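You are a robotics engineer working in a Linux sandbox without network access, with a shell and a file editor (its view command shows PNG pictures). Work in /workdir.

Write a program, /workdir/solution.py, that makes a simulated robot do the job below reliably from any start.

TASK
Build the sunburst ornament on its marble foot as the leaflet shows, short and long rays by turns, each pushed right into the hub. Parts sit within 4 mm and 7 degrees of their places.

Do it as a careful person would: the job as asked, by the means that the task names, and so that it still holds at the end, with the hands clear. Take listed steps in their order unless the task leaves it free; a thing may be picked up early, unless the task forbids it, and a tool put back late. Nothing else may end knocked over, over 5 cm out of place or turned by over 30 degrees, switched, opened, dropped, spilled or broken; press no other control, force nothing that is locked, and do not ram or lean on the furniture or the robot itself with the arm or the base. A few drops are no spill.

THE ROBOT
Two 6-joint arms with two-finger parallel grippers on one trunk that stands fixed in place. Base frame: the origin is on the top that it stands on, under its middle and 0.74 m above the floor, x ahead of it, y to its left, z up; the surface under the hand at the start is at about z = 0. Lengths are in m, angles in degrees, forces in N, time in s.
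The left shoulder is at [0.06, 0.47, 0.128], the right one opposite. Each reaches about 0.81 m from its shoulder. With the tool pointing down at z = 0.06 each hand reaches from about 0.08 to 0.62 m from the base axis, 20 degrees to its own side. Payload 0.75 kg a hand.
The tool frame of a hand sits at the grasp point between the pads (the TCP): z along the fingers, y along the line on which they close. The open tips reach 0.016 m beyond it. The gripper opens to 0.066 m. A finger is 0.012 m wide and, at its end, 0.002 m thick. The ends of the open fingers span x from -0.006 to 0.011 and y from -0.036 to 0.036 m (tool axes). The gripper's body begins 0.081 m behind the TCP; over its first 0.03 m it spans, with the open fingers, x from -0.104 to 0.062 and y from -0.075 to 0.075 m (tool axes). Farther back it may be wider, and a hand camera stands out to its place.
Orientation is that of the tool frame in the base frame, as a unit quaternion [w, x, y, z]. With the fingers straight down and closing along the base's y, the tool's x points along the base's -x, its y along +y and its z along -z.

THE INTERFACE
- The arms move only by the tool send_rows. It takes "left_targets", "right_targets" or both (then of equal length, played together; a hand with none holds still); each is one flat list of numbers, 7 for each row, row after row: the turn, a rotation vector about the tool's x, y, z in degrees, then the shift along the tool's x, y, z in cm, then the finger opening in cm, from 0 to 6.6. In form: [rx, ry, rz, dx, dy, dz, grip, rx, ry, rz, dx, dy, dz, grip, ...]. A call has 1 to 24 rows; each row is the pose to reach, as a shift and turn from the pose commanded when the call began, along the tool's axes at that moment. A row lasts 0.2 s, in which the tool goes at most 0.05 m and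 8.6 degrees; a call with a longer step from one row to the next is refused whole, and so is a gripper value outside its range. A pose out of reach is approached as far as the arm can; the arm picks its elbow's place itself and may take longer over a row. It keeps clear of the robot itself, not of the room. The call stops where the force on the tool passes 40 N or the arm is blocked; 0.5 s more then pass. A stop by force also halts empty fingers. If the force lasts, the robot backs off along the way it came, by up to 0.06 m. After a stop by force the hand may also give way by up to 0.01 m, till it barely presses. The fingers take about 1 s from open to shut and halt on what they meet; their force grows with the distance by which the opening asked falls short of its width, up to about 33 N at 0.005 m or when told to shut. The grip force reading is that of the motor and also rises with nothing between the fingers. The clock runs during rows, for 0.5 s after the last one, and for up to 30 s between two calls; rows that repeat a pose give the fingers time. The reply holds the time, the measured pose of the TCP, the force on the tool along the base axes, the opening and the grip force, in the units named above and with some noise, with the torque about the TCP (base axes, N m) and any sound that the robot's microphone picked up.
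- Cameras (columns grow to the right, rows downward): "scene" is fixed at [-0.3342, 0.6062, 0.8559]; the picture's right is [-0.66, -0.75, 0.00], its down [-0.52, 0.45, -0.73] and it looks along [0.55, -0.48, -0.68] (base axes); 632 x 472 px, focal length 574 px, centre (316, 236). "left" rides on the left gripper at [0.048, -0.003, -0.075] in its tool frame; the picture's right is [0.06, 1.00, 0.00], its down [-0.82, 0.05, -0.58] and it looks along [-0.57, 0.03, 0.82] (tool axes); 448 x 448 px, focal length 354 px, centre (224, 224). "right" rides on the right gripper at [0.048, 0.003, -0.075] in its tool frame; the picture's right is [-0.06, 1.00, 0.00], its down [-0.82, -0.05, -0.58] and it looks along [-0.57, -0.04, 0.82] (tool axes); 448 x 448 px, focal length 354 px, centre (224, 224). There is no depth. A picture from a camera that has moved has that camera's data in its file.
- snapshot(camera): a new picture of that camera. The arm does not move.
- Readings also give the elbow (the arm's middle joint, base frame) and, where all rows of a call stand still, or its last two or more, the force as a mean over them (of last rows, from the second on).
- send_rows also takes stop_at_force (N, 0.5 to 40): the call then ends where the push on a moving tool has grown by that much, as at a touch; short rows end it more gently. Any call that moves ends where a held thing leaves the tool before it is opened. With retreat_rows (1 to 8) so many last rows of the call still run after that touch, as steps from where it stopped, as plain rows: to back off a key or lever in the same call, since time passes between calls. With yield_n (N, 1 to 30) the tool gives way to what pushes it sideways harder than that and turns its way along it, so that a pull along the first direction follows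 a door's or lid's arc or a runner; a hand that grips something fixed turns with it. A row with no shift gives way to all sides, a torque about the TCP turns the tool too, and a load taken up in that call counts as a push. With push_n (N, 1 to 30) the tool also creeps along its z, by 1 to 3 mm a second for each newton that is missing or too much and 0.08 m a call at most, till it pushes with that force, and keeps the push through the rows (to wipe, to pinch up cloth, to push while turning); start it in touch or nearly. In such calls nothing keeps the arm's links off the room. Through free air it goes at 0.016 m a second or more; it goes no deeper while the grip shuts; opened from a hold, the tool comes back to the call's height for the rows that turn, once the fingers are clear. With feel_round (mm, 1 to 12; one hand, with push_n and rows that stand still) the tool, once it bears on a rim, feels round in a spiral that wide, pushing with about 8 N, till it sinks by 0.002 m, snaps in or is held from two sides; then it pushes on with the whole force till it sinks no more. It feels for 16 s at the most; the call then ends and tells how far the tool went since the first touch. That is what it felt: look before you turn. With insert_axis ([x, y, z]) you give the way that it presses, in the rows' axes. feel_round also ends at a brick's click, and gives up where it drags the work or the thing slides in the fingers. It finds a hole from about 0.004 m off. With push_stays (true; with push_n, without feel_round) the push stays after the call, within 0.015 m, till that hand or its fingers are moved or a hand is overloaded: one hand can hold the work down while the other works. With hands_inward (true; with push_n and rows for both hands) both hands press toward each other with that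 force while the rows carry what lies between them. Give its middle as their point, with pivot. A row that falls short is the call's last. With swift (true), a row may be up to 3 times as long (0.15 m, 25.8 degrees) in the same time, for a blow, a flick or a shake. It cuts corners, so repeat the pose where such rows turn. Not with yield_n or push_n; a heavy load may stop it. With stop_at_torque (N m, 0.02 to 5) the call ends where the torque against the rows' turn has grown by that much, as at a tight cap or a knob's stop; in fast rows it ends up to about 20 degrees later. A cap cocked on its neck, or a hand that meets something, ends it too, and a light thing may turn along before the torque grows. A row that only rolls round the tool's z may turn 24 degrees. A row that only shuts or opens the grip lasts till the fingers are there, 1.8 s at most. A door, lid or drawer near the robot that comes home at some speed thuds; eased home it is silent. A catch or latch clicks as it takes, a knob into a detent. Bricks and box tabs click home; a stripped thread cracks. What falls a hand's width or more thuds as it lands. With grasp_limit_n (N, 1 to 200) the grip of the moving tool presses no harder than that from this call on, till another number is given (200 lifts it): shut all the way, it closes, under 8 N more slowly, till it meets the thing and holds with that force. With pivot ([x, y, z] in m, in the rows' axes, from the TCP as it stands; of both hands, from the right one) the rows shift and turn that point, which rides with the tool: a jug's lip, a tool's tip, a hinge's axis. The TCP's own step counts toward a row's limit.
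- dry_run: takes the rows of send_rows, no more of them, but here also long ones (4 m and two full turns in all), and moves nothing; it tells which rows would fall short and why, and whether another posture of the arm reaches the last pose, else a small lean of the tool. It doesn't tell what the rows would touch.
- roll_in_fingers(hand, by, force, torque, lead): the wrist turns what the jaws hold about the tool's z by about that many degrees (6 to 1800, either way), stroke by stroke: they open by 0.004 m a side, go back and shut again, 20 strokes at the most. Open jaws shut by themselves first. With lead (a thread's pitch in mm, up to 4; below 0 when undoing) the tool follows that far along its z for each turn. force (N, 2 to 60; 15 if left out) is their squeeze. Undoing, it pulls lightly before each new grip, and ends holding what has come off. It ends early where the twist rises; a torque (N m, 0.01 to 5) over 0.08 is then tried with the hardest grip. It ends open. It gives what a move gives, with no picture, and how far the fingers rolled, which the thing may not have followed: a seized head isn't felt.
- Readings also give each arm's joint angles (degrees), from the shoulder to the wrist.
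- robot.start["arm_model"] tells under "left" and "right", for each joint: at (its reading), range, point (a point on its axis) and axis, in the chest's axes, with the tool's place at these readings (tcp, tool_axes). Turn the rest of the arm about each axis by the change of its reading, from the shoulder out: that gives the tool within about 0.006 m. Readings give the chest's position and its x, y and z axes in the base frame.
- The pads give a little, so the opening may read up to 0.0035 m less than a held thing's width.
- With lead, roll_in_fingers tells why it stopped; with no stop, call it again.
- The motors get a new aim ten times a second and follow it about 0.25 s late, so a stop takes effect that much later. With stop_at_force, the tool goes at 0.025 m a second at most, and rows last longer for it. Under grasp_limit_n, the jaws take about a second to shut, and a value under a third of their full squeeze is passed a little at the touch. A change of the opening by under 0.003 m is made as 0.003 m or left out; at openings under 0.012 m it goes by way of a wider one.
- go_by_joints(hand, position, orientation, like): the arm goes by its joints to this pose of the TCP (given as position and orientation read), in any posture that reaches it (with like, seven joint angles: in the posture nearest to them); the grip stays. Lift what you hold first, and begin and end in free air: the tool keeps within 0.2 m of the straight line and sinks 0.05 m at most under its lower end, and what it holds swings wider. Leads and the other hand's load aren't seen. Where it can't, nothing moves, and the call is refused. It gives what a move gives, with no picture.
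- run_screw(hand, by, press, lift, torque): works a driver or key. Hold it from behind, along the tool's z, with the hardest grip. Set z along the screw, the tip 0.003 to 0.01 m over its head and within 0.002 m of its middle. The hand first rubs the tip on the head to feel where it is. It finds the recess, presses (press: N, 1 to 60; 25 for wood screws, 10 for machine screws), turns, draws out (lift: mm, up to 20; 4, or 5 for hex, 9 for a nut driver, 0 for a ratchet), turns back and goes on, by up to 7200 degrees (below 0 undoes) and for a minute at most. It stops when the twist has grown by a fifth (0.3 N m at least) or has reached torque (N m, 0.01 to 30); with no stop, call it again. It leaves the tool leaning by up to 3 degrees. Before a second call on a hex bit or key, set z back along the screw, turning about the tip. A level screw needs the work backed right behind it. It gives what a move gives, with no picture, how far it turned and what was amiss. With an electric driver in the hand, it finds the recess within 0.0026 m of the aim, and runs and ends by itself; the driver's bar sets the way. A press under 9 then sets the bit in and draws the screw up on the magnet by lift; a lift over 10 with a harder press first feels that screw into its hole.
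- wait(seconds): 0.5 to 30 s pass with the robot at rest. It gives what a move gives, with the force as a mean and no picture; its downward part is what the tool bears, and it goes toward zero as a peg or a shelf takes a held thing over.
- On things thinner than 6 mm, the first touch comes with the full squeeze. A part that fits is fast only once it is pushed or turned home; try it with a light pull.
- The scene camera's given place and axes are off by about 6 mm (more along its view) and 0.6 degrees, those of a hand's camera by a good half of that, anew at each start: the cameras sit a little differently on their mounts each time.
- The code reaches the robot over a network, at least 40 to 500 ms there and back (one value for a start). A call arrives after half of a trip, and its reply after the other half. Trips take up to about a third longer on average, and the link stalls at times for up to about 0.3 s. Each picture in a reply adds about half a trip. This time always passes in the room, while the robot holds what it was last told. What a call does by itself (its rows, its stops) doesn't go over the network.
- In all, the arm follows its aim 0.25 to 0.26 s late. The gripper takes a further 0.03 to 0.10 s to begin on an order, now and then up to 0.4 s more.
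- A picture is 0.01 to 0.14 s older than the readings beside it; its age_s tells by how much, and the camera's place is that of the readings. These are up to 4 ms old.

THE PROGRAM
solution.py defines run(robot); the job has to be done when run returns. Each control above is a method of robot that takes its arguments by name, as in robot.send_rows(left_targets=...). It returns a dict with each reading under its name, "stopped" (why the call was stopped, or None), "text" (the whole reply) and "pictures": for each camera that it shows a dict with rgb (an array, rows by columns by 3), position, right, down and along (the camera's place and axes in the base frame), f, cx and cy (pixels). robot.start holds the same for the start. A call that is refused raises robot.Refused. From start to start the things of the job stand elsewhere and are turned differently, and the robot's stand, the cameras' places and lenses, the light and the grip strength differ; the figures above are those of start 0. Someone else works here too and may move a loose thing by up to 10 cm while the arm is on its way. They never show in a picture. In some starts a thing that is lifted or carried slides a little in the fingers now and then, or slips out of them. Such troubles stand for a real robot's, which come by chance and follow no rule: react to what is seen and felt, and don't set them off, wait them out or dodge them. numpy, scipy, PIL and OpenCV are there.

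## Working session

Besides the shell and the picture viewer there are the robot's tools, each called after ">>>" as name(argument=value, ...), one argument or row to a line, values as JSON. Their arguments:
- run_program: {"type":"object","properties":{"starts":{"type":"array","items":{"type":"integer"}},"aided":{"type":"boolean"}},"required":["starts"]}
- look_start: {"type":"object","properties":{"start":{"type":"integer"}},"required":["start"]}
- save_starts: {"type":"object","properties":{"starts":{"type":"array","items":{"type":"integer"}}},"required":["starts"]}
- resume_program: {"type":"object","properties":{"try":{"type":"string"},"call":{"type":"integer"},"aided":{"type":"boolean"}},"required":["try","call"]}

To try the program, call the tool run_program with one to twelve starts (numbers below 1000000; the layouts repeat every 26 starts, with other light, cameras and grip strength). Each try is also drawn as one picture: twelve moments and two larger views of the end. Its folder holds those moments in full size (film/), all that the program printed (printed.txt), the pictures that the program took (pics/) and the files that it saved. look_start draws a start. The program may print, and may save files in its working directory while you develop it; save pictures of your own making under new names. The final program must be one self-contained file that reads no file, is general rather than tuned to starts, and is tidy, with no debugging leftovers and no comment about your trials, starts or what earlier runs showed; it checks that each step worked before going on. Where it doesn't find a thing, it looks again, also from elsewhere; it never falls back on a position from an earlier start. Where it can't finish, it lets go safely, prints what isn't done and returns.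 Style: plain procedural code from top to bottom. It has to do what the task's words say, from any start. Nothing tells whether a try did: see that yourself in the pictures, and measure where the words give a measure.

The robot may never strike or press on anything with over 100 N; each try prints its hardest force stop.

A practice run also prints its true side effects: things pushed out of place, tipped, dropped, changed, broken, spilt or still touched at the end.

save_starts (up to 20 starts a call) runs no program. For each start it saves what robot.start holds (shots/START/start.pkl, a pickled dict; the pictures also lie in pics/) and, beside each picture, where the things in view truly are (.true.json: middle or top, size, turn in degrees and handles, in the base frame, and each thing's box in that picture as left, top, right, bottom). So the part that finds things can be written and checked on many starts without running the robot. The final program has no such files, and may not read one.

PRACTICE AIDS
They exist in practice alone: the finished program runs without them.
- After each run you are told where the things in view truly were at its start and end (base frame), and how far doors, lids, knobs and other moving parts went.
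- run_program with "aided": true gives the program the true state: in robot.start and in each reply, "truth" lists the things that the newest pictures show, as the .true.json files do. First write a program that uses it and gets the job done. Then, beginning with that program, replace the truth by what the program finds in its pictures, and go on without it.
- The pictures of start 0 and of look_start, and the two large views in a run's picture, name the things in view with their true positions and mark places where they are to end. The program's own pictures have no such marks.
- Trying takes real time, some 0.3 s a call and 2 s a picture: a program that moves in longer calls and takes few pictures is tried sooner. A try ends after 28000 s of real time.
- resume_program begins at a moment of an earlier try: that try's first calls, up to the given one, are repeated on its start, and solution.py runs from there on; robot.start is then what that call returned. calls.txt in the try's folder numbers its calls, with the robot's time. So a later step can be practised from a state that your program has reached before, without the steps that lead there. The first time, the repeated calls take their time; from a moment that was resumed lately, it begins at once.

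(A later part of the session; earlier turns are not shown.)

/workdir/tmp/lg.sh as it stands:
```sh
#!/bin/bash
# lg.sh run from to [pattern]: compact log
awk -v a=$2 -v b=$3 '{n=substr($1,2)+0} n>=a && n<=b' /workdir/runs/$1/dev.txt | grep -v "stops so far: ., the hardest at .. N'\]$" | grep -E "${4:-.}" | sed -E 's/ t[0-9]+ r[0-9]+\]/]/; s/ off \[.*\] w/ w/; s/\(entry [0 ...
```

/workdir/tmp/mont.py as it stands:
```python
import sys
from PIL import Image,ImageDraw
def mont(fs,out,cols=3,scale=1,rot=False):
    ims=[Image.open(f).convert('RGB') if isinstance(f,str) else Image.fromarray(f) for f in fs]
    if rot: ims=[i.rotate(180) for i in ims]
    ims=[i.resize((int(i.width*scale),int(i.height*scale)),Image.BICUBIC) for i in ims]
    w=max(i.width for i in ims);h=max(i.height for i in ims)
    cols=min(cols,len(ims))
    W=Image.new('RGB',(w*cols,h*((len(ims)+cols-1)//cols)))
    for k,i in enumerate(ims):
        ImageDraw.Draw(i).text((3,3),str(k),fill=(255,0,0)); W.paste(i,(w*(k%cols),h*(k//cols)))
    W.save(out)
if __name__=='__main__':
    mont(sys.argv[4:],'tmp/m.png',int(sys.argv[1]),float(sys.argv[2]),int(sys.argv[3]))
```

View /workdir/runs/031_start71/film.png

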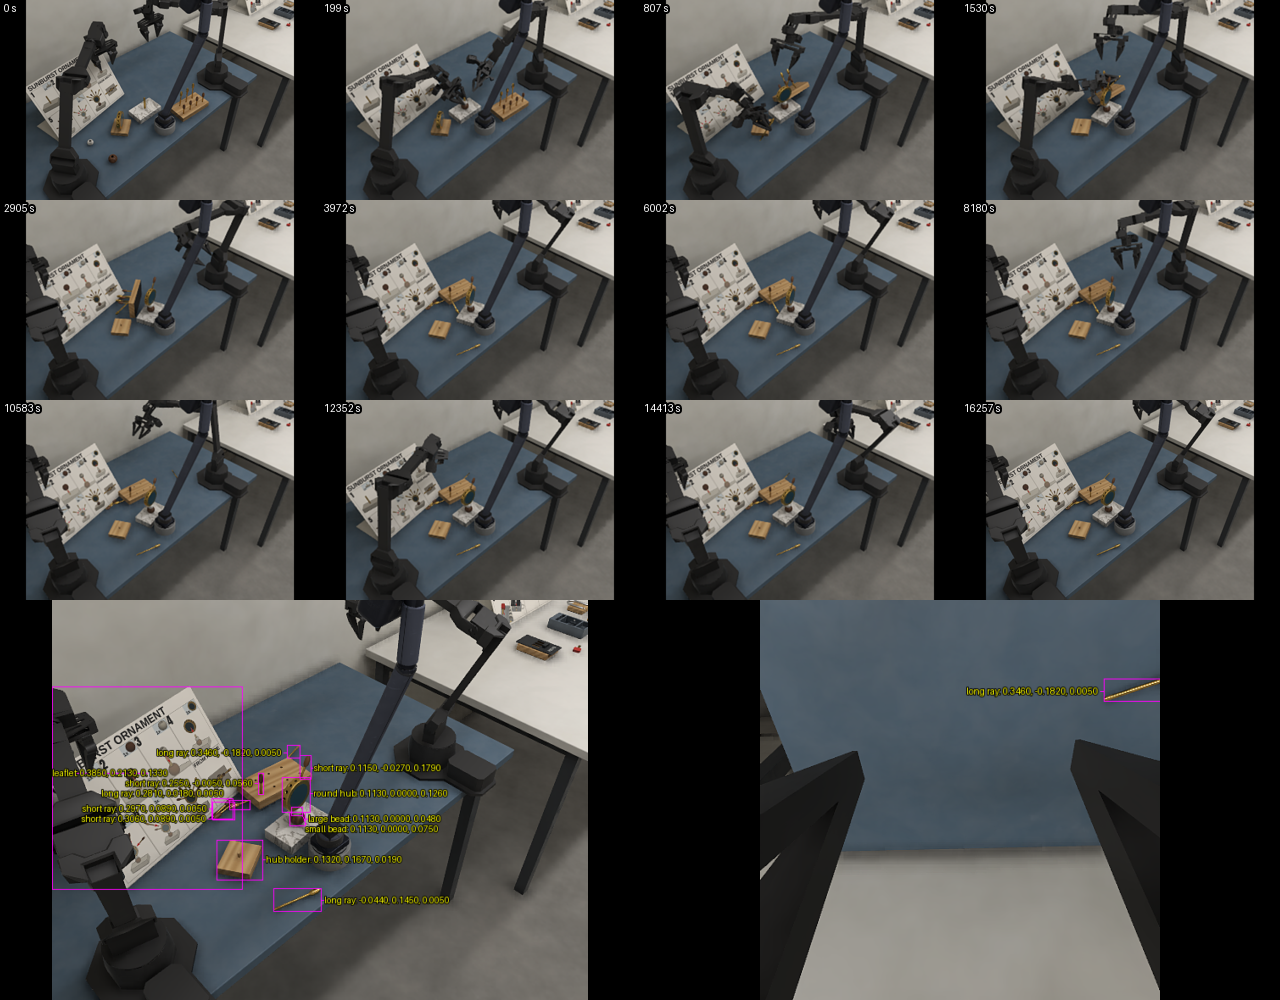

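```bash
cd /workdir && W=200 tmp/lg.sh 031_start71 160 262 | head -110
```

```text
[160] pic 160 left hub:0.57/5 hub:0.60/0 hub:0.60/0 sr0:0.83/1 sr1:0.83/1 sr2:0.80/1 sr3:0.75/1 sr3:0.79/0 lr0:0.80/3 lr1:0.91/0 lr2:0.30/14
[160] seen [ 0.88 -1.25 16.16] tilt 0.4 +-0.18
[161] mouth [-0.63 -0.58 7.26] tilt 0.1 +-0.18 F [0.4, 0.6, 4.6] w 11.8
[162] mouth [-0.83 -0.48 -0.03] tilt 0.2 +-0.17 F [0.4, -1.0, 7.7] w 11.8
[163] pic 163 left hub:0.61/1 hub:0.61/1 hub:0.61/1 sr0:0.83/1 sr1:0.83/1 sr2:0.82/1 sr3:0.75/2 sr3:0.76/2 lr0:0.80/2 lr1:0.95/0 lr2:0.39/11
[163] seen [-0.61 -0.62 0.11] tilt 1.2 +-0.45
[164] grip right 42 -> 41.8 mm 0.1 N
[167] pic 166 right sr3:0.78/1 sr3:0.76/0 sr3:0.77/1 sr3:0.72/0 sr3:0.76/1
[167] pic 167 left hub:0.62/2 hub:0.61/1 hub:0.61/1 sr0:0.81/1 sr1:0.81/1 sr2:0.82/1 sr3:0.73/3 sr3:0.74/3 sr3:0.75/2 sr3:0.70/3 sr3:0.73/2 lr0:0.78/3 lr1:0.88/0 lr2:0.36/14
[167] seen [-0.61 -0.36 -0.04] tilt 3.5 +-0.39
[167] FITTED short ray 3 1 [-0.61 -0.36 -0.04] True hub [ 0.27 0.29 125.92] rot [-0.36 0.75 -0.05]
[167] CHECKPOINT fitted short ray 3
[167] ROOM ['short ray 0', 'short ray 1', 'short ray 2'] 18 True 41s
[167] DRAG ray holder right [239.06 -21.17 0.07] turn 0 cost 1.5 open 29 at [ 0.11 27.09 60.9 ]
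[168] grip right 29 -> 28.7 mm 0.1 N
[170] go approach right [ 55. 10. 130. 53. 80. -144.] cost 1.6 best 1.6 of 39
[171] pic 171 right sr1:0.70/1 sr2:0.69/1 lr0:0.73/7 lr1:0.73/1 lr2:0.37/12
[175] creep 4 calls; miss [-0.57 -0.08 0.2 ] rot [ 0.09 -0.13 0.15]
[176] pic 176 right sr1:0.72/1 lr1:0.66/2
[177] grip right 0 -> 4.8 mm 22.9 N
[180] grip right 35 -> 34.8 mm 0.3 N
[181] CONFIRM ray holder
[184] grip right 66 -> 65.8 mm 0.1 N
[184] go move_to_view right [ 48. 13. 91. 2. 100. -38.] cost 1.0 best 1.0 of 92
[185] pic 185 right sr0:0.07/4 sr1:0.07/9 sr2:0.04/1 lr0:0.08/2 lr1:0.07/2 lr2:0.07/1
[187] go move_to_view right [ 68. 6. 102. -6. 87. 50.] cost 1.6 best 1.6 of 83
[188] pic 188 right sr0:0.11/0 sr1:0.11/3 sr2:0.08/1 lr0:0.05/1 lr1:0.07/4
[190] go move_to_view right [ 30. 34. 76. 36. 107. 108.] cost 1.1 best 1.1 of 79
[191] pic 191 right sr0:0.03/1 sr1:0.03/0 lr0:0.05/0 lr1:0.06/1 lr2:0.11/1
[191] dragged [220.98 -17.71 0.09] turn 4.3
[191] CHECKPOINT dragged
[191] PICK short ray 0 left skew 0
[192] grip left 29 -> 28.9 mm 0.0 N
[194] go approach left [-62. 39. 69. -53. 60. 89.] cost 2.3 best 2.3 of 95
[195] pic 195 left sr0:0.04/2 sr0:0.06/1 sr0:0.06/1 sr1:0.04/6 sr2:0.02/0 lr0:0.04/1 lr2:0.04/1
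[195] CONFIRM short ray 0
[197] go move_to_view right [28. 21. 98. 56. 97. 95.] cost 2.4 best 2.4 of 14
[198] pic 198 right sr0:0.04/1 sr0:0.04/0 sr0:0.07/0 sr1:0.03/1 sr2:0.05/3 lr0:0.06/1 lr1:0.03/1 lr2:0.10/4
[201] go move_to_view right [ 39. 1. 101. 25. 89. -45.] cost 1.2 best 1.2 of 99
[202] pic 202 right foot:0.77/1 hub:0.80/1 sr0:0.11/1 sr0:0.11/1 sr0:0.16/4 sr1:0.03/0 sr2:0.03/0 lr0:0.06/2 lr1:0.06/1 lr2:0.13/0
[204] go move_to_view right [ 67. -19. 120. -3. 65. -8.] cost 1.1 best 1.1 of 95
[205] pic 205 right foot:0.88/3 hub:0.63/2 sr0:0.10/0 sr0:0.10/7 sr0:0.11/1 sr1:0.05/1 sr2:0.05/2 sr3:0.68/3 lr0:0.05/0 lr1:0.05/1 lr2:0.03/1
[205] TROUBLE Failed('the short ray is not where it was') lost {'short ray 0'}
[205] CHECKPOINT recovered
[205] SEARCH short ray 0
[209] go move_to_view right [ 63. -17. 109. 7. 60. 151.] cost 4.7 best 4.7 of 148
[210] PICK short ray 2 right skew 0
[210] pic 210 right foot:0.72/2 hub:0.68/1 sr0:0.17/5 sr0:0.19/2 sr0:0.19/1 sr0:0.22/2 sr0:0.22/1 sr0:0.21/1 sr0:0.18/1 sr0:0.19/2 sr0:0.21/1 <discover short ray 0 0.56> sr1:0.14/0 sr2:0.16/2 lr0:0.23
[211] grip right 29 -> 28.8 mm 0.1 N
[214] go approach right [ 19. -13. 155. 85. 55. -135.] cost 3.3 best 3.3 of 82
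[215] pic 215 right foot:0.67/2 sr2:0.18/7 sr2:0.18/4 sr2:0.19/2 lr0:0.07/2 lr1:0.06/2 lr2:0.09/2
[215] CONFIRM short ray 2
[218] grip right 66 -> 65.8 mm 0.0 N
[218] go move_to_view right [ 30. -9. 110. 22. 76. -165.] cost 1.5 best 1.5 of 149
[219] pic 219 right sr1:0.04/0 sr2:0.04/1 sr2:0.04/0 sr2:0.05/2 lr0:0.08/0 lr1:0.08/0 lr2:0.11/0
[222] go move_to_view right [67. 4. 92. -1. 97. 61.] cost 2.3 best 2.3 of 142
[223] pic 223 right sr1:0.07/2 sr2:0.07/2 sr2:0.08/4 sr2:0.06/3 lr0:0.07/2 lr1:0.07/5 lr2:0.05/0
[225] go move_to_view right [ 72. -2. 100. -7. 93. 49.] cost 1.7 best 1.7 of 144
[226] pic 226 right sr0:0.14/1 sr1:0.07/0 sr2:0.08/1 sr2:0.08/0 sr2:0.09/0 lr0:0.04/0 lr1:0.04/1 lr2:0.04/1
[226] TROUBLE Failed('the short ray is not where it was') lost {'short ray 2'}
[226] CHECKPOINT recovered
[226] SEARCH short ray 2
[228] go move_to_view right [ 49. 23. 69. 17. 98. 126.] cost 6.2 best 6.2 of 136
[229] pic 229 right <discover ray holder 0.00> sr0:0.27/11 <discover short ray 0 0.41> <discover short ray 2 0.00>
[231] go move_to_view right [ 47. 28. 47. -2. 93. 152.] cost 1.0 best 1.0 of 148
[232] PICK short ray 2 right skew 0
[232] pic 232 right <discover ray holder 0.00> sr0:0.29/1 <discover short ray 2 0.60>
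[233] grip right 29 -> 28.8 mm 0.0 N
[236] go approach right [41. 29. 83. 10. 81. 37.] cost 6.9 best 6.9 of 12
[237] pic 237 right <discover ray holder 0.00> sr0:0.31/8 sr2:0.44/9 sr2:0.43/6 sr2:0.45/7
[239] go approach right [40. 27. 86. 12. 79. 43.] cost 6.7 best 6.7 of 11
[240] pic 240 right <discover ray holder 0.00> sr0:0.22/3 sr2:0.36/5 sr2:0.44/12 sr2:0.44/3
[243] creep 3 calls; miss [-0.05 -0.37 -0.27] rot [-0.17 -0.12 -0.16]
[244] pic 244 right <discover ray holder 0.00> sr0:0.39/8 sr2:0.34/0 sr2:0.42/6 sr2:0.42/1
[245] grip right 0 -> 11.6 mm 23.1 N
[247] pic 247 right <discover ray holder 0.00> sr0:0.20/4 sr2:0.56/2 sr2:0.62/2 sr2:0.60/3
[247] in hand pad [-2.57 -0.01 67.19] lean -75 roll -0 w 11.6
[247] INSERT short ray 2 right
[250] mouth [-0.66 0.75 39.92] tilt 0.4 +-4.82 F [1.4, 1.2, 3.1] w 11.4
[250] go engage right [ 61. 29. 64. 62. 89. -73.] cost 0.6 best 0.6 of 11
[253] grip left 66 -> 65.9 mm 0.1 N
[253] go move_to_view left [-45. 7. 120. -80. 78. 67.] cost 3.6 best 3.6 of 54
[255] pic 254 right <discover ray holder 0.00> sr2:0.49/24 sr2:0.49/17 sr2:0.48/14 sr2:0.56/9 sr2:0.52/17
[255] pic 255 left <discover ray holder 0.00> hub:0.72/2 hub:0.72/0 hub:0.72/1 sr2:0.57/10 sr2:0.50/9 sr2:0.56/7 sr2:0.72/7 sr2:0.57/5 sr3:0.63/3
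[255] TROUBLE Failed("the right arm doesn't reach that far") lost {'ray holder'}
[255] CHECKPOINT recovered
[255] SEARCH ray holder
[258] go move_to_view right [ 71. -17. 114. -16. 85. -9.] cost 1.2 best 1.2 of 146
[259] pic 259 right <discover ray holder 0.00> sr0:0.02/0 <discover short ray 0 0.58> sr2:0.56/2
[262] go move_to_view left [-64. 32. 47. -29. 101. -62.] cost 3.5 best 3.5 of 113
```

```bash
cd /workdir && cat src/dev.py && cat tmp/mo.sh && du -sh runs/031_start71 && df -h . | tail -1
```

```text
# ================================================================ DEV ONLY
import pickle, time, traceback, sys, os
np.set_printoptions(precision=2, suppress=True, linewidth=200)
DEV = SimpleNamespace(n=0, pics=[], log=[], fits=[], t0=time.time(), t=0, truth={}, raw=[], out=open('dev.txt', 'w'))
def dev_fmt(T):
    return f"{T[:3,3]*1000} rot {to_twist(T)[:3]/DEG}"
def say(*a):
    print(f"[{DEV.n} t{DEV.t:.0f} r{time.time()-DEV.t0:.0f}]", *a, flush=True, file=DEV.out)
class Spy:
    def __init__(s, robot): s.r = robot; s.start = robot.start; s.Refused = robot.Refused
    def __getattr__(s, name):
        def call(**kw):
            DEV.n += 1
            try: reply = getattr(s.r, name)(**kw)
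            except s.r.Refused as e:
                say("REFUSED", name, e); raise
            DEV.t = reply.get("t", DEV.t)
            if name not in ("snapshot", "dry_run"): DEV.last = reply
            for th in reply.get("truth", None) or []: DEV.truth[th["name"]] = th
            if name == "dry_run" and "fall short" in reply["text"]: say("dry:", reply["text"][:200])
            if name not in ("snapshot", "dry_run"):
                extra = [l for l in reply["text"].split("\n") if not l.startswith(("t:", "left_", "right_", "chest", "left joints", "right joints", "stops so far"))]
                if extra or reply["stopped"]: say("REPLY", reply["stopped"], extra)
            return reply
        return call
def dev_overlay(pic):
    im = cv2.resize(np.ascontiguousarray(pic.rgb), None, fx=2, fy=2, interpolation=cv2.INTER_CUBIC)
    cam = where(pic.hand + " camera")
    for n, ok in pic.ok.items():
        if n not in poses: continue
        T = inverse(cam) @ where(n)
        rows, _ = showing(pic, kind_of(n), T, cam, hiding(pic.hand, [n]))
        col = (0, 200, 255) if ok is None else (0, 255, 0) if ok else (255, 0, 0)
        for u, v in pixels(pic, carry(T, rows[::2, :3])):
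            x, y = int(round(2 * u)), int(round(2 * v)); im[y:y + 2, x:x + 2] = col
    cv2.putText(im, f"{pic.n} {pic.hand}", (30, 30), 0, 0.9, (255, 255, 0), 2)
    cv2.imwrite(f"o{pic.n:04d}.jpg", im[..., ::-1], [1, 85])
def dev_flush():
    while DEV.pics:
        pic = DEV.pics.pop(0); dev_overlay(pic); say("pic", pic.n, pic.hand, " ".join(pic.fits)); pic.fits.clear()
def wrap(name):
    def deco(f):
        g = globals()[name]; globals()[name] = lambda *a, **k: f(g, *a, **k)
    return deco
@wrap("picture_from")
def _(g, hand, data):
    p = g(hand, data); p.rgb = data["rgb"]; p.n = DEV.n; p.ok = {}; p.fits = []; DEV.pics.append(p); return p
@wrap("snapshot")
def _(g, *a):
    p = g(*a); DEV.raw.append((p.n, p.hand, remembered(), {h: dict(vars(arms[h])) for h in HANDS})); return p
@wrap("fit")
def _(g, p, n, *a):
    r = g(p, n, *a)
    if r: p.fits.append(f"{n.replace(' ','').replace('holder','H').replace('short','s').replace('long','l').replace('ray','r')}:{r.support:.2f}/{r.strain:.0f}")
    return r
@wrap("sight")
def _(g, p, n, *a):
    r = p.ok[n] = g(p, n, *a); return r
@wrap("follow")
def _(g, robot, hand, path, *a, **k):
    dev_flush()
    g(robot, hand, path, *a, **k); arm = arms[hand]; r = DEV.last
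    DEV.log.append((DEV.n, hand, arm.aim.copy(), arm.read.copy(), r[hand + "_contact_force"], r[hand + "_wrist_torque"], load_of(hand), arm.goal.copy(), arm.rising.copy()))
    name = load_of(hand)
    if name and getattr(DEV, "seat", None):
        m, tilt, doubt = offset_from(DEV.seat, name)
        if np.linalg.norm(m[:2]) < 0.02: say(f"   mouth {m*1000} (entry {DEV.seat.depth*1000:.0f}) tilt {tilt/DEG:.1f} +-{doubt*1000:.2f} F {r[hand + '_contact_force']} off {(arm.goal-arm.read)/DEG} w {arm.opening*1000:.1f}")
@wrap("set_grip")
def _(g, robot, hand, *a):
    dev_flush(); r = g(robot, hand, *a); say("grip", hand, f"{a[0]*1000:.0f} -> {arms[hand].opening*1000:.1f} mm {DEV.last[hand + '_finger_force']} N"); return r
@wrap("go")
def _(g, robot, hand, strokes, costs, *a):
    dev_flush(); k = g(robot, hand, strokes, costs, *a); say("go", sys._getframe(2).f_code.co_name, hand, (strokes[k, 0] / DEG).round(), f"cost {costs[k]:.1f} best {costs.min():.1f} of {np.isfinite(costs).sum()}"); return k
@wrap("creep_up")
def _(g, robot, hand, tool, way, point, *a):
    n = DEV.n; r = g(robot, hand, tool, way, point, *a)
    say("creep", DEV.n - n, "calls; miss", (inverse(tool) @ where(hand) @ np.r_[point, 1] - np.r_[point, 1])[:3] * 1000, "rot", to_twist(inverse(tool) @ where(hand))[:3] / DEG); return r
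@wrap("look")
def _(g, robot, hands, focus):
    r = g(robot, hands, focus); dev_flush()
    name = list(focus)[0] if focus else "foot"
    if getattr(DEV, "seat", None) and not missing(name) and kind_of(name) == DEV.seat.kind:
        m, tilt, doubt = offset_from(DEV.seat, name)
        if np.linalg.norm(m[:2]) < 0.02: say(f"   seen  {m*1000} tilt {tilt/DEG:.1f} +-{doubt*1000:.2f}")
    return r
@wrap("discover")
def _(g, p, n):
    r = g(p, n); p.fits.append(f"<discover {n} {r:.2f}>"); return r
def dev_grip(name):
    T = inverse(poses[name]); pad = carry(T, np.array([[PAD_X, 0, 0.009]]))[0]
    return f"pad {pad*1000} lean {np.degrees(np.arctan2(T[2,0], -T[2,2])):.0f} roll {np.degrees(np.arcsin(T[2,1])):.0f} w {arms[parents[name]].opening*1000:.1f}"
def dev_state():
    for n in found_things(): say("  ", n, "on", parents[n], dev_fmt(poses[n]))
    for h in HANDS: say("  ", h, arms[h].error / DEG, "+-", np.sqrt(np.diag(covariance)[ROWS[h]]) / DEG, "cam", dev_fmt(inverse(CAMERA[h]) @ poses[h + " camera"]))
def dev_save(tag):
    dev_flush(); pickle.dump((remembered(), {h: vars(arms[h]) for h in HANDS}, {k: v for k, v in globals().items() if k in DEV_KEEP}), open(f"ck{DEV.n:04d}.pkl", "wb")); say("CHECKPOINT", tag)
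DEV_KEEP = ("fallen", "origins")
def dev_load(path):
    m, a, g = pickle.load(open(path, "rb")); m = (*m, set())[:5]; DEV.n = int(path[-8:-4])
    for h in HANDS: vars(arms[h]).update(a[h])
    recall(m); globals().update(g)
    for h in HANDS: arms[h].dead_ends = []
@wrap("survey")
def _(g, robot):
    g(robot); DEV.fits.clear(); dev_state(); dev_save("survey")
@wrap("pick")
def _(g, robot, hand, name, *a):
    DEV.seat = None; say("PICK", name, hand, "skew", round(a[0].skew / DEG)); r = g(robot, hand, name, *a); say("  in hand", dev_grip(name)); return r
@wrap("pass_on")
def _(g, robot, hand, name, *a):
    DEV.seat = None; say("PASS", name, hand); r = g(robot, hand, name, *a); say("  in hand", dev_grip(name)); return r
@wrap("rake")
def _(g, robot, name):
    say("RAKE", name); g(robot, name); say("  raked", dev_fmt(where(name))); dev_save("raked")
@wrap("stow")
def _(g, robot, name):
    say("STOW", name); return g(robot, name)
@wrap("engage")
def _(g, robot, hand, name, seat):
    DEV.seat = seat; say("INSERT", name, hand); return g(robot, hand, name, seat)
@wrap("search")
def _(g, robot, name):
    say("SEARCH", name); return g(robot, name)
@wrap("confirm")
def _(g, robot, name):
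    say("CONFIRM", name); return g(robot, name)
@wrap("recover")
def _(g, robot):
    dev_flush(); say("TROUBLE", repr(sys.exc_info()[1]), "lost", lost); g(robot); dev_save("recovered")
@wrap("fill")
def _(g, robot, seat):
    g(robot, seat); name = occupant(seat)
    say("FITTED", name, seat.socket, name and offset_from(seat, name)[0] * 1000, filled(seat), 'hub', 'hub' in poses and dev_fmt(poses['hub'])); dev_save(f"fitted {name}")
@wrap("put_back")
def _(g, robot, h):
    t = time.time(); g(robot, h)
    if h in origins: say("BACK", h, f"astray {astray(h, where(h))} {time.time() - t:.0f}s")
@wrap("drag")
def _(g, robot, plan):
    DEV.seat = None; h = plan.name; a = where(h); say("DRAG", h, plan.hand, (plan.end - a)[:3, 3] * 1000, "turn", round(to_twist(inverse(a) @ plan.end)[2] / DEG), f"cost {plan.best:.1f} open {plan.grips.opening*1000:.0f} at {plan.grips.tools[plan.costs.argmin()][:3, 3] * 1000}")
    g(robot, plan); say("  dragged", (where(h) - a)[:3, 3] * 1000, "turn", round(to_twist(inverse(a) @ where(h))[2] / DEG, 1)); dev_save("dragged")
@wrap("plan_room")
def _(g, names, grips, least):
    t = time.time(); r = g(names, grips, least); say("ROOM", names, least, r is not None, f"{time.time() - t:.0f}s"); return r
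@wrap("put_down")
def _(g, robot, hand, name):
    DEV.seat = None; say("PUTDOWN", name, hand); return g(robot, hand, name)
@wrap("square_hub")
def _(g, robot, hand, name):
    a = hub_askew(); g(robot, hand, name); say(f"SQUARE {a/DEG:.1f} -> {hub_askew()/DEG:.1f}")
@wrap("push_again")
def _(g, robot, name, seat):
    DEV.seat = seat; say("AGAIN", name); return g(robot, name, seat)
@wrap("inspect")
def _(g, robot):
    DEV.seat = None; say("INSPECT"); g(robot); say("  inspected", [filled(s) for s in SEATS], dev_fmt(poses["hub"]))
_run = run
def run(robot):
    try:
        (dev_main if "dev_main" in globals() else _run)(Spy(robot))
    except Exception:
        traceback.print_exc(file=DEV.out); print('CRASH', repr(sys.exc_info()[1]))
    dev_flush(); dev_state(); pickle.dump(DEV.log, open("log.pkl", "wb")); pickle.dump(DEV.raw, open("raw.pkl", "wb")); say("END")
#!/bin/bash
# mo.sh run cols scale n1 n2 ...
r=$1; c=$2; s=$3; shift 3; cd /workdir; f=""; for n in "$@"; do f="$f runs/$r/o$(printf %04d $n).jpg"; done; python3 tmp/mont.py $c $s 0 $f
975M	runs/031_start71
/dev/vda        252G  6.1G   76G   8% /
```

```bash
cd /workdir && tmp/mo.sh 031_start71 3 0.5 171 176 185 188 191 195
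```

```text
(no output)
```

View /workdir/tmp/m.png

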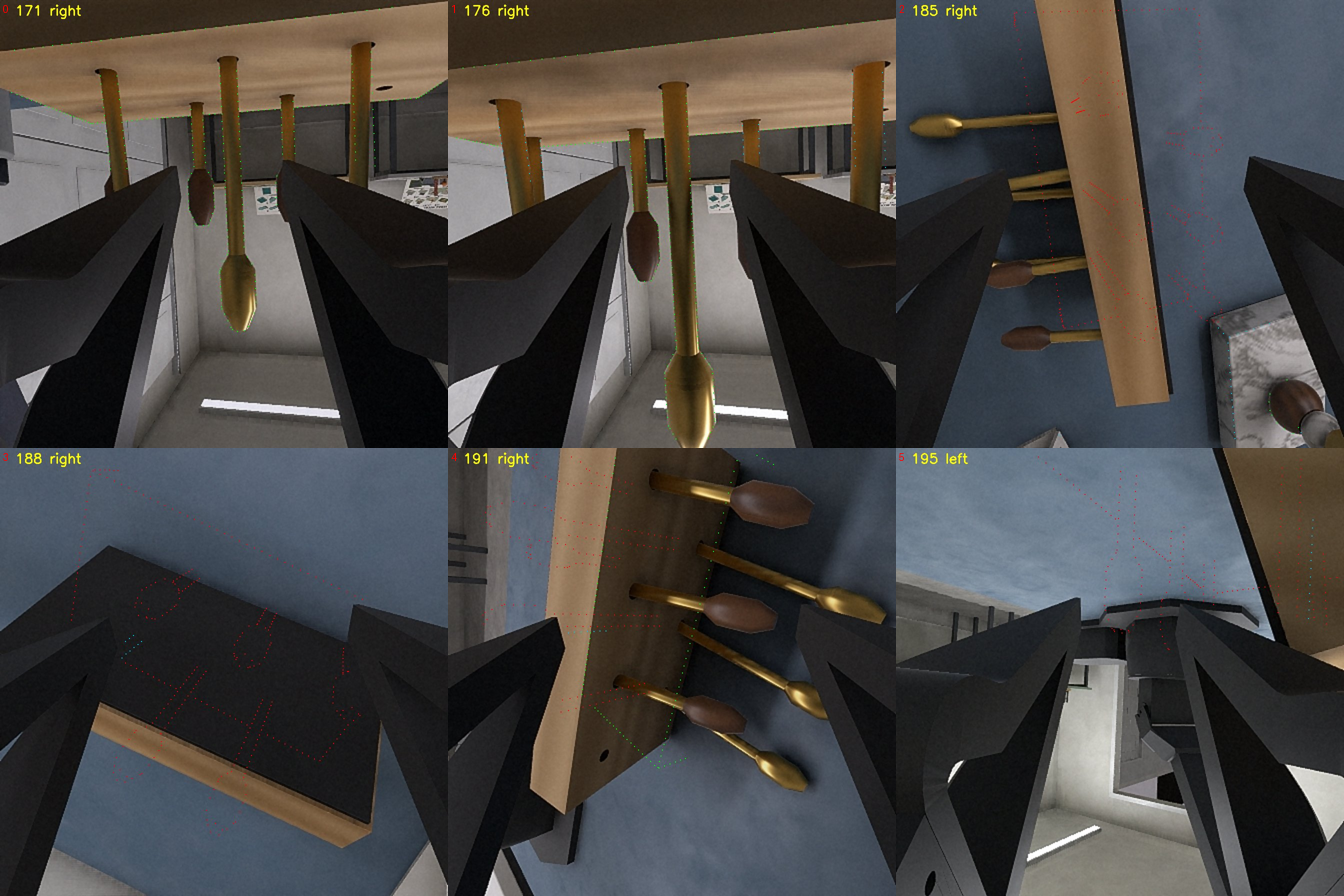

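```bash
cd /workdir && cat src/p2_vision.py | sed -n 1,430p
```

```text
# ---------------------------------------------------------------- what is known
# Every frame has a pose in its parent's axes (the bench, a hand or another thing) and six rows
# in one shared covariance. The rows of a hand are the errors of its six joint readings.

STANDING = ["foot", *BLOCKS, "leaflet", *BEADS]
THINGS = [*STANDING, *SLOTS]
PARTS = [*BEADS, "hub", *RAY_LENGTH]
FRAMES = [*HANDS, "left base", "right base", "left camera", "right camera", *THINGS]
ROWS = {name: slice(6 * k, 6 * k + 6) for k, name in enumerate(FRAMES)}
covariance = np.zeros((6 * len(FRAMES), 6 * len(FRAMES)))
poses, parents = {}, {}
lost = set()  # things that are not where they were last seen
fallen = set()  # beads that may have tipped over
origins = {}  # where holders stood before they were dragged
arms = {hand: SimpleNamespace(error=np.zeros(6), dead_ends=[]) for hand in HANDS}


def spread(tilt, yaw, across, along):
    """A covariance from degrees about x and y, about z, and millimetres across and along z."""
    return np.diag(np.array([tilt * DEG, tilt * DEG, yaw * DEG, across * MM, across * MM, along * MM]) ** 2)


def doubt_afresh(name, block):
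    covariance[ROWS[name]] = covariance[:, ROWS[name]] = 0
    covariance[ROWS[name], ROWS[name]] = block


def doubt_more(name, block):
    covariance[ROWS[name], ROWS[name]] += block


def note(name, parent, pose, block):
    poses[name], parents[name] = pose, parent
    doubt_afresh(name, block)


def forget_errors(hand):
    arms[hand].error = np.zeros(6)
    note(hand + " base", None, SHOULDER[hand], 0)
    note(hand + " camera", hand, CAMERA[hand], 0)


def doubt_arms():
    for hand in HANDS:
        doubt_afresh(hand, np.diag(np.array([0.8, 0.8, 0.8, 2.2, 2.2, 2.2]) * DEG) ** 2)
        doubt_afresh(hand + " base", spread(0.25, 0.25, 3, 1.5))
        doubt_afresh(hand + " camera", spread(0.35, 0.35, 1.2, 3))


def stance():
    return {hand: (arm.read, arm.opening) for hand, arm in arms.items()}


def assume(readings):
    for hand, arm in arms.items():
        arm.read, arm.opening = readings[hand]


def joints(hand):
    """The true joint angles."""
    return arms[hand].read + arms[hand].error


def tool_at(hand, q):
    return link_poses(poses[hand + " base"], q)[6]


def where(name):
    if name is None:
        return np.eye(4)
    return tool_at(name, joints(name)) if name in HANDS else where(parents[name]) @ poses[name]


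def middle_of(name):
    return carry(where(name), SOLIDS[kind_of(name)][0][1][None])[0]


def leverage(name):
    """How a frame moves, in its own axes, with each row of the covariance."""
    if name is None:
        return np.zeros((6, len(covariance)))
    parent = name + " base" if name in HANDS else parents[name]
    rows = adjoint(inverse(where(name)) @ where(parent)) @ leverage(parent)
    rows[:, ROWS[name]] += joint_twists(where(parent), joints(name)) if name in HANDS else np.eye(6)
    return rows


def relative(name, other):
    """The pose of one frame in the axes of another, and its leverage."""
    pose = inverse(where(other)) @ where(name)
    return pose, leverage(name) - adjoint(inverse(pose)) @ leverage(other)


def hand_over(name, parent):
    """Lets a thing ride with another parent from now on."""
    pose, rows = relative(name, parent)
    change = np.eye(len(covariance))
    change[ROWS[name]] = rows
    covariance[:] = change @ covariance @ change.T
    poses[name], parents[name] = pose, parent


def reframe(name, symmetry):
    """Gives a thing other axes, in which it looks the same."""
    change = np.eye(len(covariance))
    change[ROWS[name], ROWS[name]] = adjoint(inverse(symmetry))
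    covariance[:] = change @ covariance @ change.T
    poses[name] = poses[name] @ symmetry


def learn(rows, misfit, noise):
    """A Kalman update with a measurement that is linear in the rows."""
    gain = np.linalg.solve(rows @ covariance @ rows.T + noise, rows @ covariance).T
    keep = np.eye(len(covariance)) - gain @ rows
    covariance[:] = keep @ covariance @ keep.T + gain @ noise @ gain.T
    step = gain @ misfit
    for hand in HANDS:
        arms[hand].error = arms[hand].error + step[ROWS[hand]]
    for name in poses:
        poses[name] = poses[name] @ from_twist(step[ROWS[name]])


def found_things():
    return [name for name in THINGS if name in poses]


def bearers(name):
    """A thing and, in turn, the things that bear it."""
    return [name] + bearers(parents.get(name)) if name in THINGS else []


def borne_by(parent):
    return [name for name in found_things() if parents[name] == parent]


def missing(name):
    return name not in poses or not lost.isdisjoint(bearers(name))


def place_of(seat):
    return where(seat.bearer) @ seat.pose


def offset_from(seat, name):
    """How a part lies to a seat: where its mouth is (seat axes), its tilt, and the doubt across."""
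    pose, rows = relative(name, seat.bearer)
    pose, mouth = inverse(seat.pose) @ pose, mouth_of(seat.kind)
    across = (pose[:3, :3] @ adjoint(shift(-mouth))[3:] @ rows)[:2]
    doubt = np.sqrt(np.linalg.eigvalsh(across @ covariance @ across.T).max())
    return carry(pose, mouth[None])[0] - mouth, np.arccos(min(pose[2, 2], 1)), doubt


def engaged(seat, name):
    offset, tilt, _ = offset_from(seat, name)
    return np.linalg.norm(offset[:2]) < 4 * MM and -6 * MM < offset[2] < seat.depth - 3 * MM and tilt < 10 * DEG


def occupant(seat):
    """The part that has been left in a seat."""
    return next((name for name in borne_by(seat.bearer) if kind_of(name) == seat.kind
                 and np.linalg.norm(offset_from(seat, name)[0][:2]) < 6 * MM), None)


def berths(name):
    """The empty seats and slots that a part can slide into."""
    return [seat for seat in [*SEATS, *SLOTS.values()]
            if seat.kind == kind_of(name) and not missing(seat.bearer) and occupant(seat) is None]


def thing_bodies(names):
    return [placed(where(name), body) for name in names for body in SOLIDS[kind_of(name)]]


def finger_bodies(tool, opening):
    return [placed(tool, solid(finger_points(opening, side))) for side in (-1, 1)]


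def hand_bodies(tool, opening):
    return [placed(tool, body) for body in HAND_BODIES] + finger_bodies(tool, opening)


def arm_bodies(hand, q=None):
    frames = link_poses(poses[hand + " base"], joints(hand) if q is None else q)
    links = [rod(*carry(frames[k], np.array([start, end])), radius) for k, start, end, radius in LINKS]
    return links + hand_bodies(frames[6], arms[hand].opening)


def in_the_way(hand, names):
    """The bodies that may hide these things from a hand's camera, but for that hand's fingers."""
    others = [name for name in THINGS if name not in names and not missing(name)]
    return FIXTURES[1:] + arm_bodies(OTHER[hand]) + thing_bodies(others)


def hiding(hand, names):
    return in_the_way(hand, names) + finger_bodies(where(hand), arms[hand].opening)


# ---------------------------------------------------------------- seeing

def hidden(eye, points, bodies, margin):
    """Which points lie behind or in one of the bodies, these grown by the margin."""
    out = np.zeros(len(points), bool)
    middle = points.mean(0)
    size, sight_line = np.linalg.norm(points - middle, axis=1).max() + abs(margin), middle - eye
    for planes, centre, extent in bodies:
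        share = min(max((centre - eye) @ sight_line / (sight_line @ sight_line), 0), 1)
        if np.linalg.norm(centre - eye - share * sight_line) > extent + size:
            continue
        at_eye = planes[:, :3] @ eye + planes[:, 3] - margin
        at_point = points @ planes[:, :3].T + planes[:, 3] - margin
        crossing = at_eye / (at_eye - at_point + 1e-12)
        enters = np.where(at_eye > 0, np.where(at_point < 0, crossing, 2), 0).max(1)
        leaves = np.where((at_eye <= 0) & (at_point > 0), crossing, 1).min(1)
        out |= enters < leaves
    return out


def pixels(picture, points):
    return points[..., :2] / np.maximum(points[..., 2:], 1e-3) * picture.focal + picture.centre


def in_frame(picture, spots, border):
    return (np.abs(spots - picture.centre) < picture.centre - border).all(-1)


def showing(picture, kind, pose, camera, bodies):
    """The outline rows that show of a thing at this pose in the camera's axes, and their share."""
    eye = inverse(pose)[:3, 3]
    rows = outline(kind, eye)
    rows[:, 6] *= np.linalg.norm(np.cross(rows[:, 3:6], unit(rows[:, :3] - eye)), axis=1) + 0.01
    points = carry(pose, rows[:, :3])
    seen = in_frame(picture, pixels(picture, points), 6) & ~hidden(camera[:3, 3], carry(camera, points), bodies, MM)
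    if len(SOLIDS[kind]) > 1:
        seen &= ~hidden(eye, rows[:, :3], SOLIDS[kind], -0.4 * MM)
    return rows[seen], rows[seen, 6].sum() / rows[:, 6].sum()


def edge_geometry(picture, pose, rows):
    """Pixels of outline rows, their normals, and how far a twist of the thing moves them that way."""
    points, directions = carry(pose, rows[:, :3]), rows[:, 3:6] @ pose[:3, :3].T
    spots = pixels(picture, points)
    normals = unit(pixels(picture, points + 1e-4 * directions) - spots)[:, ::-1] * [1, -1]
    inward = -(normals * points[:, :2]).sum(1) / points[:, 2]
    pull = np.column_stack([normals, inward]) * picture.focal / points[:, 2:] @ pose[:3, :3]
    return spots, normals, np.hstack([np.cross(rows[:, :3], pull), pull])


def edge_strengths(picture, spots, normals, reach):
    """Along each normal, every half pixel: how clearly (0 to 1) an edge runs across it."""
    steps = np.arange(-2 * reach - 1, 2 * reach + 2) / 2
    grid = (spots[:, None] + steps[:, None] * normals[:, None]).astype(np.float32)
    aside = (normals[:, None, ::-1] * [1, -1]).astype(np.float32)
    lines = [cv2.remap(picture.smooth, grid + k * aside, None, cv2.INTER_LINEAR, borderMode=cv2.BORDER_REPLICATE)
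             for k in (-1.2, 0, 1.2)]
    mean = sum(lines) / 3
    across = np.linalg.norm(mean[:, 2:] - mean[:, :-2], axis=2)
    along = np.linalg.norm(lines[2] - lines[0], axis=2)[:, 1:-1] / 2.4
    clear = across ** 2 / (across ** 2 + picture.grain ** 2 + 2 * along ** 2)
    peaks = (across[:, 1:-1] >= across[:, :-2]) & (across[:, 1:-1] > across[:, 2:])
    bend = np.minimum(across[:, :-2] - 2 * across[:, 1:-1] + across[:, 2:], -1e-6)
    places = steps[2:-2] + 0.25 * np.clip((across[:, :-2] - across[:, 2:]) / bend, -2, 2)
    rank = across / (across + 0.3 * cv2.dilate(across, np.ones((1, 13))) + 1e-6) * 1.3
    return places, peaks * (clear * rank)[:, 1:-1]


def best_guesses(picture, pose, rows, prior):
    """A few unlike twists within the prior that put the outline on edges."""
    spots, normals, moves = edge_geometry(picture, pose, rows)
    sway = np.sqrt(np.einsum("ij,jk,ik->i", moves, prior, moves).mean())
    if sway < 0.6:
        return [np.zeros(6)]
    reach = int(min(3 * sway + 4, 60))
    _, strengths = edge_strengths(picture, spots, normals, reach)
    root = np.linalg.cholesky(prior + 1e-14 * np.eye(6))
    tries = rng.normal(size=(1500, 6))
    for blur in np.geomspace(max(sway / 3, 0.8), 0.8, 4):
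        field = cv2.GaussianBlur(strengths.astype(np.float32), (0, 1), 2 * blur) * 5 * blur
        offsets = tries @ (moves @ root).T
        columns = np.clip(np.rint(2 * offsets).astype(int) + 2 * reach - 1, 0, field.shape[1] - 1)
        scores = np.tanh(field)[np.arange(len(rows)), columns] @ rows[:, 6] / rows[:, 6].sum()
        scores -= 0.004 * (tries ** 2).sum(1)
        leaders = []
        while len(leaders) < 6 and scores.max() > -9:
            leaders.append(tries[scores.argmax()])
            scores[np.abs(offsets - offsets[scores.argmax()]).mean(1) < blur] = -9
        local = np.linalg.inv(np.eye(6) + (moves @ root).T @ (moves @ root) / len(rows) / (0.5 * blur) ** 2)
        tries = np.vstack([leaders, *(rng.multivariate_normal(k, local, 200) for k in leaders)])
    return [root @ k for k in leaders[:3]]


def settle(picture, start, twist, rows, prior):
    """Draws the outline onto the nearest edges: the twist, its weight and the share on edges."""
    stiffness = np.linalg.inv(prior + 1e-14 * np.eye(6))
    for slack in (1.5, 1.0, 0.7, 0.5):
        spots, normals, moves = edge_geometry(picture, start @ from_twist(twist), rows)
        places, strengths = edge_strengths(picture, spots, normals, 4)
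        merit = strengths / (1 + (places / slack) ** 2 / 2) ** 2
        pick = np.arange(len(rows)), merit.argmax(1)
        weights = rows[:, 6] * merit[pick]
        worth = weights * min(0.3, 16 / rows[:, 6].sum()) / 0.3 ** 2
        weight = moves.T * worth @ moves
        pull = moves.T * worth @ places[pick]
        measured = weight @ twist + pull
        twist = np.linalg.solve(weight + stiffness, measured)
    return SimpleNamespace(twist=twist, weight=weight, measured=measured,
                           support=weights.sum() / rows[:, 6].sum(), strain=twist @ stiffness @ twist)


def fit(picture, name, prior, restarts=0):
    """The best fit of a thing's outline within the prior; None if too little of it should show."""
    camera, kind = where(picture.hand + " camera"), kind_of(name)
    start, bodies = inverse(camera) @ where(name), hiding(picture.hand, [name])
    rows, share = showing(picture, kind, start, camera, bodies)
    if len(rows) < 12 or share < 0.2:
        return None
    guesses, fits = best_guesses(picture, start, rows, prior), []
    for centre in rng.multivariate_normal(np.zeros(6), prior, restarts, check_valid="ignore"):
        guesses.append(centre + best_guesses(picture, start @ from_twist(centre), rows, prior / 5)[0])
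    for guess in guesses:
        rows, share = showing(picture, kind, start @ from_twist(guess), camera, bodies)
        if len(rows) >= 12:
            fits.append(settle(picture, start, guess, rows, prior))
    return max(fits, key=lambda one: one.support - 0.004 * one.strain, default=None)


def model_noise(picture, name):
    """What no fit gets rid of: the readings' noise, and distance judged from a size."""
    pose, kind = relative(name, picture.hand + " camera")[0], kind_of(name)
    eye = inverse(pose)[:3, 3]
    far, noise = np.linalg.norm(eye), spread(0.6, 0.6, 3, 2) if name == "leaflet" else spread(0.08, 0.08, 0.08, 0.08)
    noise[3:, 3:] += (0.0004 * far) ** 2 * np.eye(3)
    if kind not in RAY_LENGTH:
        depth = eye * (0.1 * MM + 0.15 * far / picture.focal) / SOLIDS[kind][0][2]
        return noise + np.outer([*0 * Z, *depth], [*0 * Z, *depth])
    # Of a thin ray the picture tells only the plane that it lies in, and the line of sight to one end.
    tip_shows = in_frame(picture, pixels(picture, pose[:3, 3]), 8) and not hidden(
        where(picture.hand + " camera")[:3, 3], where(name)[None, :3, 3], hiding(picture.hand, [name]), 0)[0]
    end = Z * (0 if tip_shows else RAY_LENGTH[kind] - HEAD_LENGTH / 2)
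    tilt = 5 * DEG * unit(np.cross(eye, Z))
    unseen = np.array([[*0 * Z, *0.04 * (eye - end)], [*tilt, *np.cross(end, tilt)]])
    return noise + unseen.T @ unseen


def sight(picture, name, restarts=0):
    """Learns a thing's pose from a picture, and tells what share of its outline was found.

    That is 0 if it was missed and None if it can't show.
    """
    rows, noise = relative(name, picture.hand + " camera")[1], model_noise(picture, name)
    best = fit(picture, name, rows @ covariance @ rows.T + noise, restarts)
    if best is None:
        return None
    if best.support < (0.42 if name in STANDING else 0.36) or best.strain > 20:
        return 0
    values, vectors = np.linalg.eigh(best.weight)
    roots = np.sqrt(np.maximum(values, 1e-3))
    whiten = roots[:, None] * vectors.T
    learn(whiten @ rows, vectors.T @ best.measured / roots, np.eye(6) + whiten @ noise @ whiten.T)
    return best.support


def bore_turns(picture, name):
    """The turns of a bead at which the rims of a flat and of the bore lie best on edges."""
    (radius, half), pose = BEADS[name], relative(name, picture.hand + " camera")[0]
    eye, count = inverse(pose)[:3, 3], 700
    size = radius / np.linalg.norm(eye) * picture.focal
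    if size < 15 or not in_frame(picture, pixels(picture, pose[:3, 3]), 0):
        return []
    rims = np.vstack([ring(np.sqrt(radius ** 2 - half ** 2), half, radius / 7), ring(BORE, half, 2 * MM)])
    turns = aimed(np.zeros((count, 3)), unit(rng.normal(size=(count, 3))) + 0.5 * unit(eye), X)
    eyes = eye @ turns[:, :3, :3]
    show = (eyes[:, 2:] > half) | (eyes @ rims[:, :3].T > radius ** 2)
    spots, normals, _ = edge_geometry(picture, pose, np.vstack([moved(each, rims) for each in turns]))
    strengths = edge_strengths(picture, spots, normals, 2 + int(size / 18))[1].max(1).reshape(count, -1)
    scores, best = ((strengths - strengths[show].mean()) * show).sum(1), []
    for _ in range(3):
        best.append(turns[scores.argmax()])
        scores[turns[:, :3, 2] @ best[-1][:3, 2] > 0.98] = -np.inf
    return best


def play_of(name, slide=1.5):
    """How a thing may shift on what bears it: between the pads, round a pin or in a hole, or on the bench."""
    kind, parent, swing = kind_of(name), parents[name], 1.5 + slide
    if parent is None or parent.endswith("camera"):
        pivot, play = inverse(where(name)) @ shift(middle_of(name)), spread(0.02, swing / 2, slide, 0.05)
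    elif parent in HANDS:
        pivot, roll = inverse(poses[name]) @ shift(PAD), swing / 2 if kind in BEADS else 0.7
        play = np.diag(np.array([roll * DEG, swing * DEG, roll * DEG, slide * MM, 0.3 * MM, slide * MM]) ** 2)
    elif kind in BEADS:
        pivot, play = np.eye(4), spread(1.5, 1, 0.5, slide / 2)
    else:
        pivot, play = shift((-0.03 if kind == "hub" else 0.01) * Z), spread(1.5 + swing / 6, swing / 2, 0.25, slide / 2)
    return adjoint(pivot) @ play @ adjoint(pivot).T


def unsettle(name, share=1.0):
    doubt_more(name, share ** 2 * play_of(name))


def remembered():
    return dict(poses), dict(parents), covariance.copy(), [arms[hand].error for hand in HANDS], set(lost)


def recall(memory):
    for now, then in zip((poses, parents, lost), (memory[0], memory[1], memory[4])):
        now.clear()
        now.update(then)
    covariance[:] = memory[2]
    for hand, error in zip(HANDS, memory[3]):
        arms[hand].error = error


def mishaps(pictures, name, missed):
    """What may have become of a thing: a turn, a leeway, the picture and restarts to seek it with, and the odds."""
    for leeway, restarts, odds in ((2 * play_of(name), 0, 0.06), (play_of(name, 9), 14 * missed, 0.1)):
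        for picture in pictures:
            yield np.eye(4), leeway, picture, restarts, odds
    for picture in pictures if parents[name] != "foot" and (name in fallen or name in BEADS and missed) else []:
        for change in bore_turns(picture, name):
            yield change, spread(4, 1, 2, 2), picture, 0, 0.13


def track(pictures, name):
    """Sights a thing in each picture; it is taken to have shifted if that fits them all clearly better."""
    def lengths():
        return [len(outline(kind_of(name), relative(picture.hand + " camera", name)[0][:3, 3])) for picture in pictures]
```

```bash
cd /workdir && for r in runs/02[5-9]_* runs/03*; do [ -f $r/dev.txt ] && grep -hE "DRAG|dragged \[|BACK" $r/dev.txt | head -8 | sed -E "s/^/$(basename $r) /; s/ t[0-9]+ r[0-9]+\]/]/" | tr -s ' ' | cut -c1-150; done | tail -70
```

```text
030_start45 [164] dragged [172.65 -81.56 0.14] turn 0.6
030_start45 [254] DRAG ray holder right [77.09 21.39 0. ] turn 0 cost 2.0
030_start45 [270] dragged [69.07 15.5 0.02] turn 7.0
030_start45 [322] DRAG ray holder right [-240.15 66.34 -0.17] turn -8 cost 3.4
030_start45 [341] dragged [-233.3 52.1 -0.01] turn -8.2
030_start45 [341] BACK ray holder astray 0.45 65s
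030_start45 [380] BACK ray holder astray 0.45 0s
030_start46 [178] DRAG ray holder right [114.85 -34.79 0.07] turn 0 cost 1.3
030_start46 [194] dragged [103.9 -26.06 0.12] turn -6.7
030_start46 [291] DRAG ray holder right [-103.3 24.05 -0.07] turn 7 cost 3.3
030_start46 [308] dragged [-89.49 34.46 0.03] turn 5.5
030_start46 [308] BACK ray holder astray 0.49 53s
030_start46 [339] BACK ray holder astray 0.48 0s
030_start46 [371] BACK ray holder astray 0.48 0s
030_start46 [415] BACK ray holder astray 0.48 0s
030_start51 [103] DRAG hub holder left [76.32 23.99 -0.06] turn 0 cost 1.9
030_start51 [117] dragged [74.06 23.67 0.02] turn -0.1
030_start51 [194] DRAG hub holder left [-75.05 -24.55 -0.03] turn 0 cost 3.3
030_start51 [208] dragged [-75.16 -25.27 -0.01] turn 0.1
030_start51 [208] BACK hub holder astray 0.02 35s
030_start51 [246] BACK hub holder astray 0.01 0s
030_start51 [246] DRAG ray holder right [239.63 13.35 -0.13] turn 0 cost 2.3
030_start51 [262] dragged [226.59 20.34 0.06] turn -5.2
031_start54 [151] BACK hub holder astray [0.06 0.49] 0s
031_start54 [182] BACK hub holder astray [0.07 0.49] 0s
031_start54 [215] BACK hub holder astray [0.07 0.49] 0s
031_start54 [251] BACK hub holder astray [0.06 0.49] 0s
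031_start54 [251] DRAG ray holder right [159.86 6.62 -0.05] turn 0 cost 1.5 open 29 at [-0.44 30.2 56.43]
031_start54 [267] dragged [144.14 16.66 -0.01] turn -21.3
031_start54 [333] DRAG ray holder right [-103.4 -46.38 -0.01] turn 23 cost 1.6 open 29 at [-45.31 30.02 56.43]
031_start54 [348] dragged [-92.97 -47.67 0. ] turn 29.2
031_start60 [184] DRAG ray holder right [195.43 8.47 -0.01] turn 20 cost 1.3 open 29 at [ 0.11 27.09 60.9 ]
031_start60 [201] dragged [183.99 18.05 0.14] turn 3.8
031_start60 [330] DRAG ray holder right [-90.54 -58.44 -0.02] turn -7 cost 1.4 open 29 at [-46.83 29.14 56.43]
031_start60 [345] dragged [-85.03 -59.96 -0.01] turn -2.5
031_start60 [345] DRAG ray holder right [-99.71 43.58 -0. ] turn -6 cost 2.0 open 29 at [ 0.11 27.09 60.9 ]
031_start60 [359] dragged [-91.2 46.37 0. ] turn -14.1
031_start60 [359] BACK ray holder astray [0.29 0.58] 93s
031_start60 [397] BACK ray holder astray [0.28 0.57] 0s
031_start71 [167] DRAG ray holder right [239.06 -21.17 0.07] turn 0 cost 1.5 open 29 at [ 0.11 27.09 60.9 ]
031_start71 [191] dragged [220.98 -17.71 0.09] turn 4.3
031_start71 [1570] BACK ray holder astray [7.67 0.2 ] 0s
031_start71 [2553] BACK ray holder astray [7.67 0.19] 0s
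031_start71 [3531] BACK ray holder astray [7.66 0.19] 0s
031_start71 [5861] BACK ray holder astray [7.62 0.19] 0s
031_start71 [6840] BACK ray holder astray [7.62 0.19] 0s
031_start72 [168] DRAG ray holder right [114.8 -34.95 -0.01] turn 0 cost 1.3 open 29 at [-0.11 27.09 60.9 ]
031_start72 [184] dragged [106.77 -29.61 0.09] turn -3.7
031_start72 [299] DRAG ray holder right [-105.5 33.34 -0.01] turn 6 cost 1.3 open 66 at [ 0. 69.29 25.23]
031_start72 [316] dragged [-99.42 31.99 0.06] turn 5.3
031_start72 [316] BACK ray holder astray [0.22 0.07] 37s
031_start72 [347] BACK ray holder astray [0.26 0.08] 0s
031_start72 [386] BACK ray holder astray [0.27 0.08] 0s
031_start72 [428] BACK ray holder astray [0.26 0.08] 0s
031_start74 [62] DRAG hub holder left [35.95 17.54 -0.02] turn 0 cost 1.6 open 34 at [ 3.63 0.11 81.37]
031_start74 [76] dragged [33.6 15.41 0.03] turn -0.0
031_start74 [230] DRAG hub holder left [-34.85 -15.93 -0. ] turn 0 cost 2.0 open 24 at [ 0. 3. 45.]
031_start74 [245] dragged [-34.69 -16.64 -0.03] turn 0.4
031_start74 [245] BACK hub holder astray [0.02 0. ] 37s
031_start74 [282] BACK hub holder astray [0.03 0.01] 0s
031_start74 [311] BACK hub holder astray [0.02 0.01] 0s
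031_start74 [311] DRAG ray holder right [ 75.16 -27.41 0.13] turn 0 cost 1.3 open 29 at [ 0.11 27.09 60.9 ]
031_start77 [85] DRAG hub holder left [76.28 24.1 0.03] turn 0 cost 2.0 open 34 at [-7.03 0.13 78.8 ]
031_start77 [99] dragged [71.8 24.54 0.12] turn 0.2
031_start77 [168] DRAG hub holder left [-74.11 -26.54 -0.01] turn 0 cost 3.3 open 24 at [ 0. 8.6 41.89]
031_start77 [183] dragged [-74.03 -27.36 -0.03] turn -0.3
031_start77 [183] BACK hub holder astray [0.02 0. ] 36s
031_start77 [222] BACK hub holder astray [0.02 0. ] 0s
031_start77 [222] DRAG ray holder right [199.71 10.78 -0.22] turn 0 cost 1.8 open 29 at [ 0.44 30.2 56.43]
031_start77 [239] dragged [194.26 5.39 0.09] turn 23.3
```

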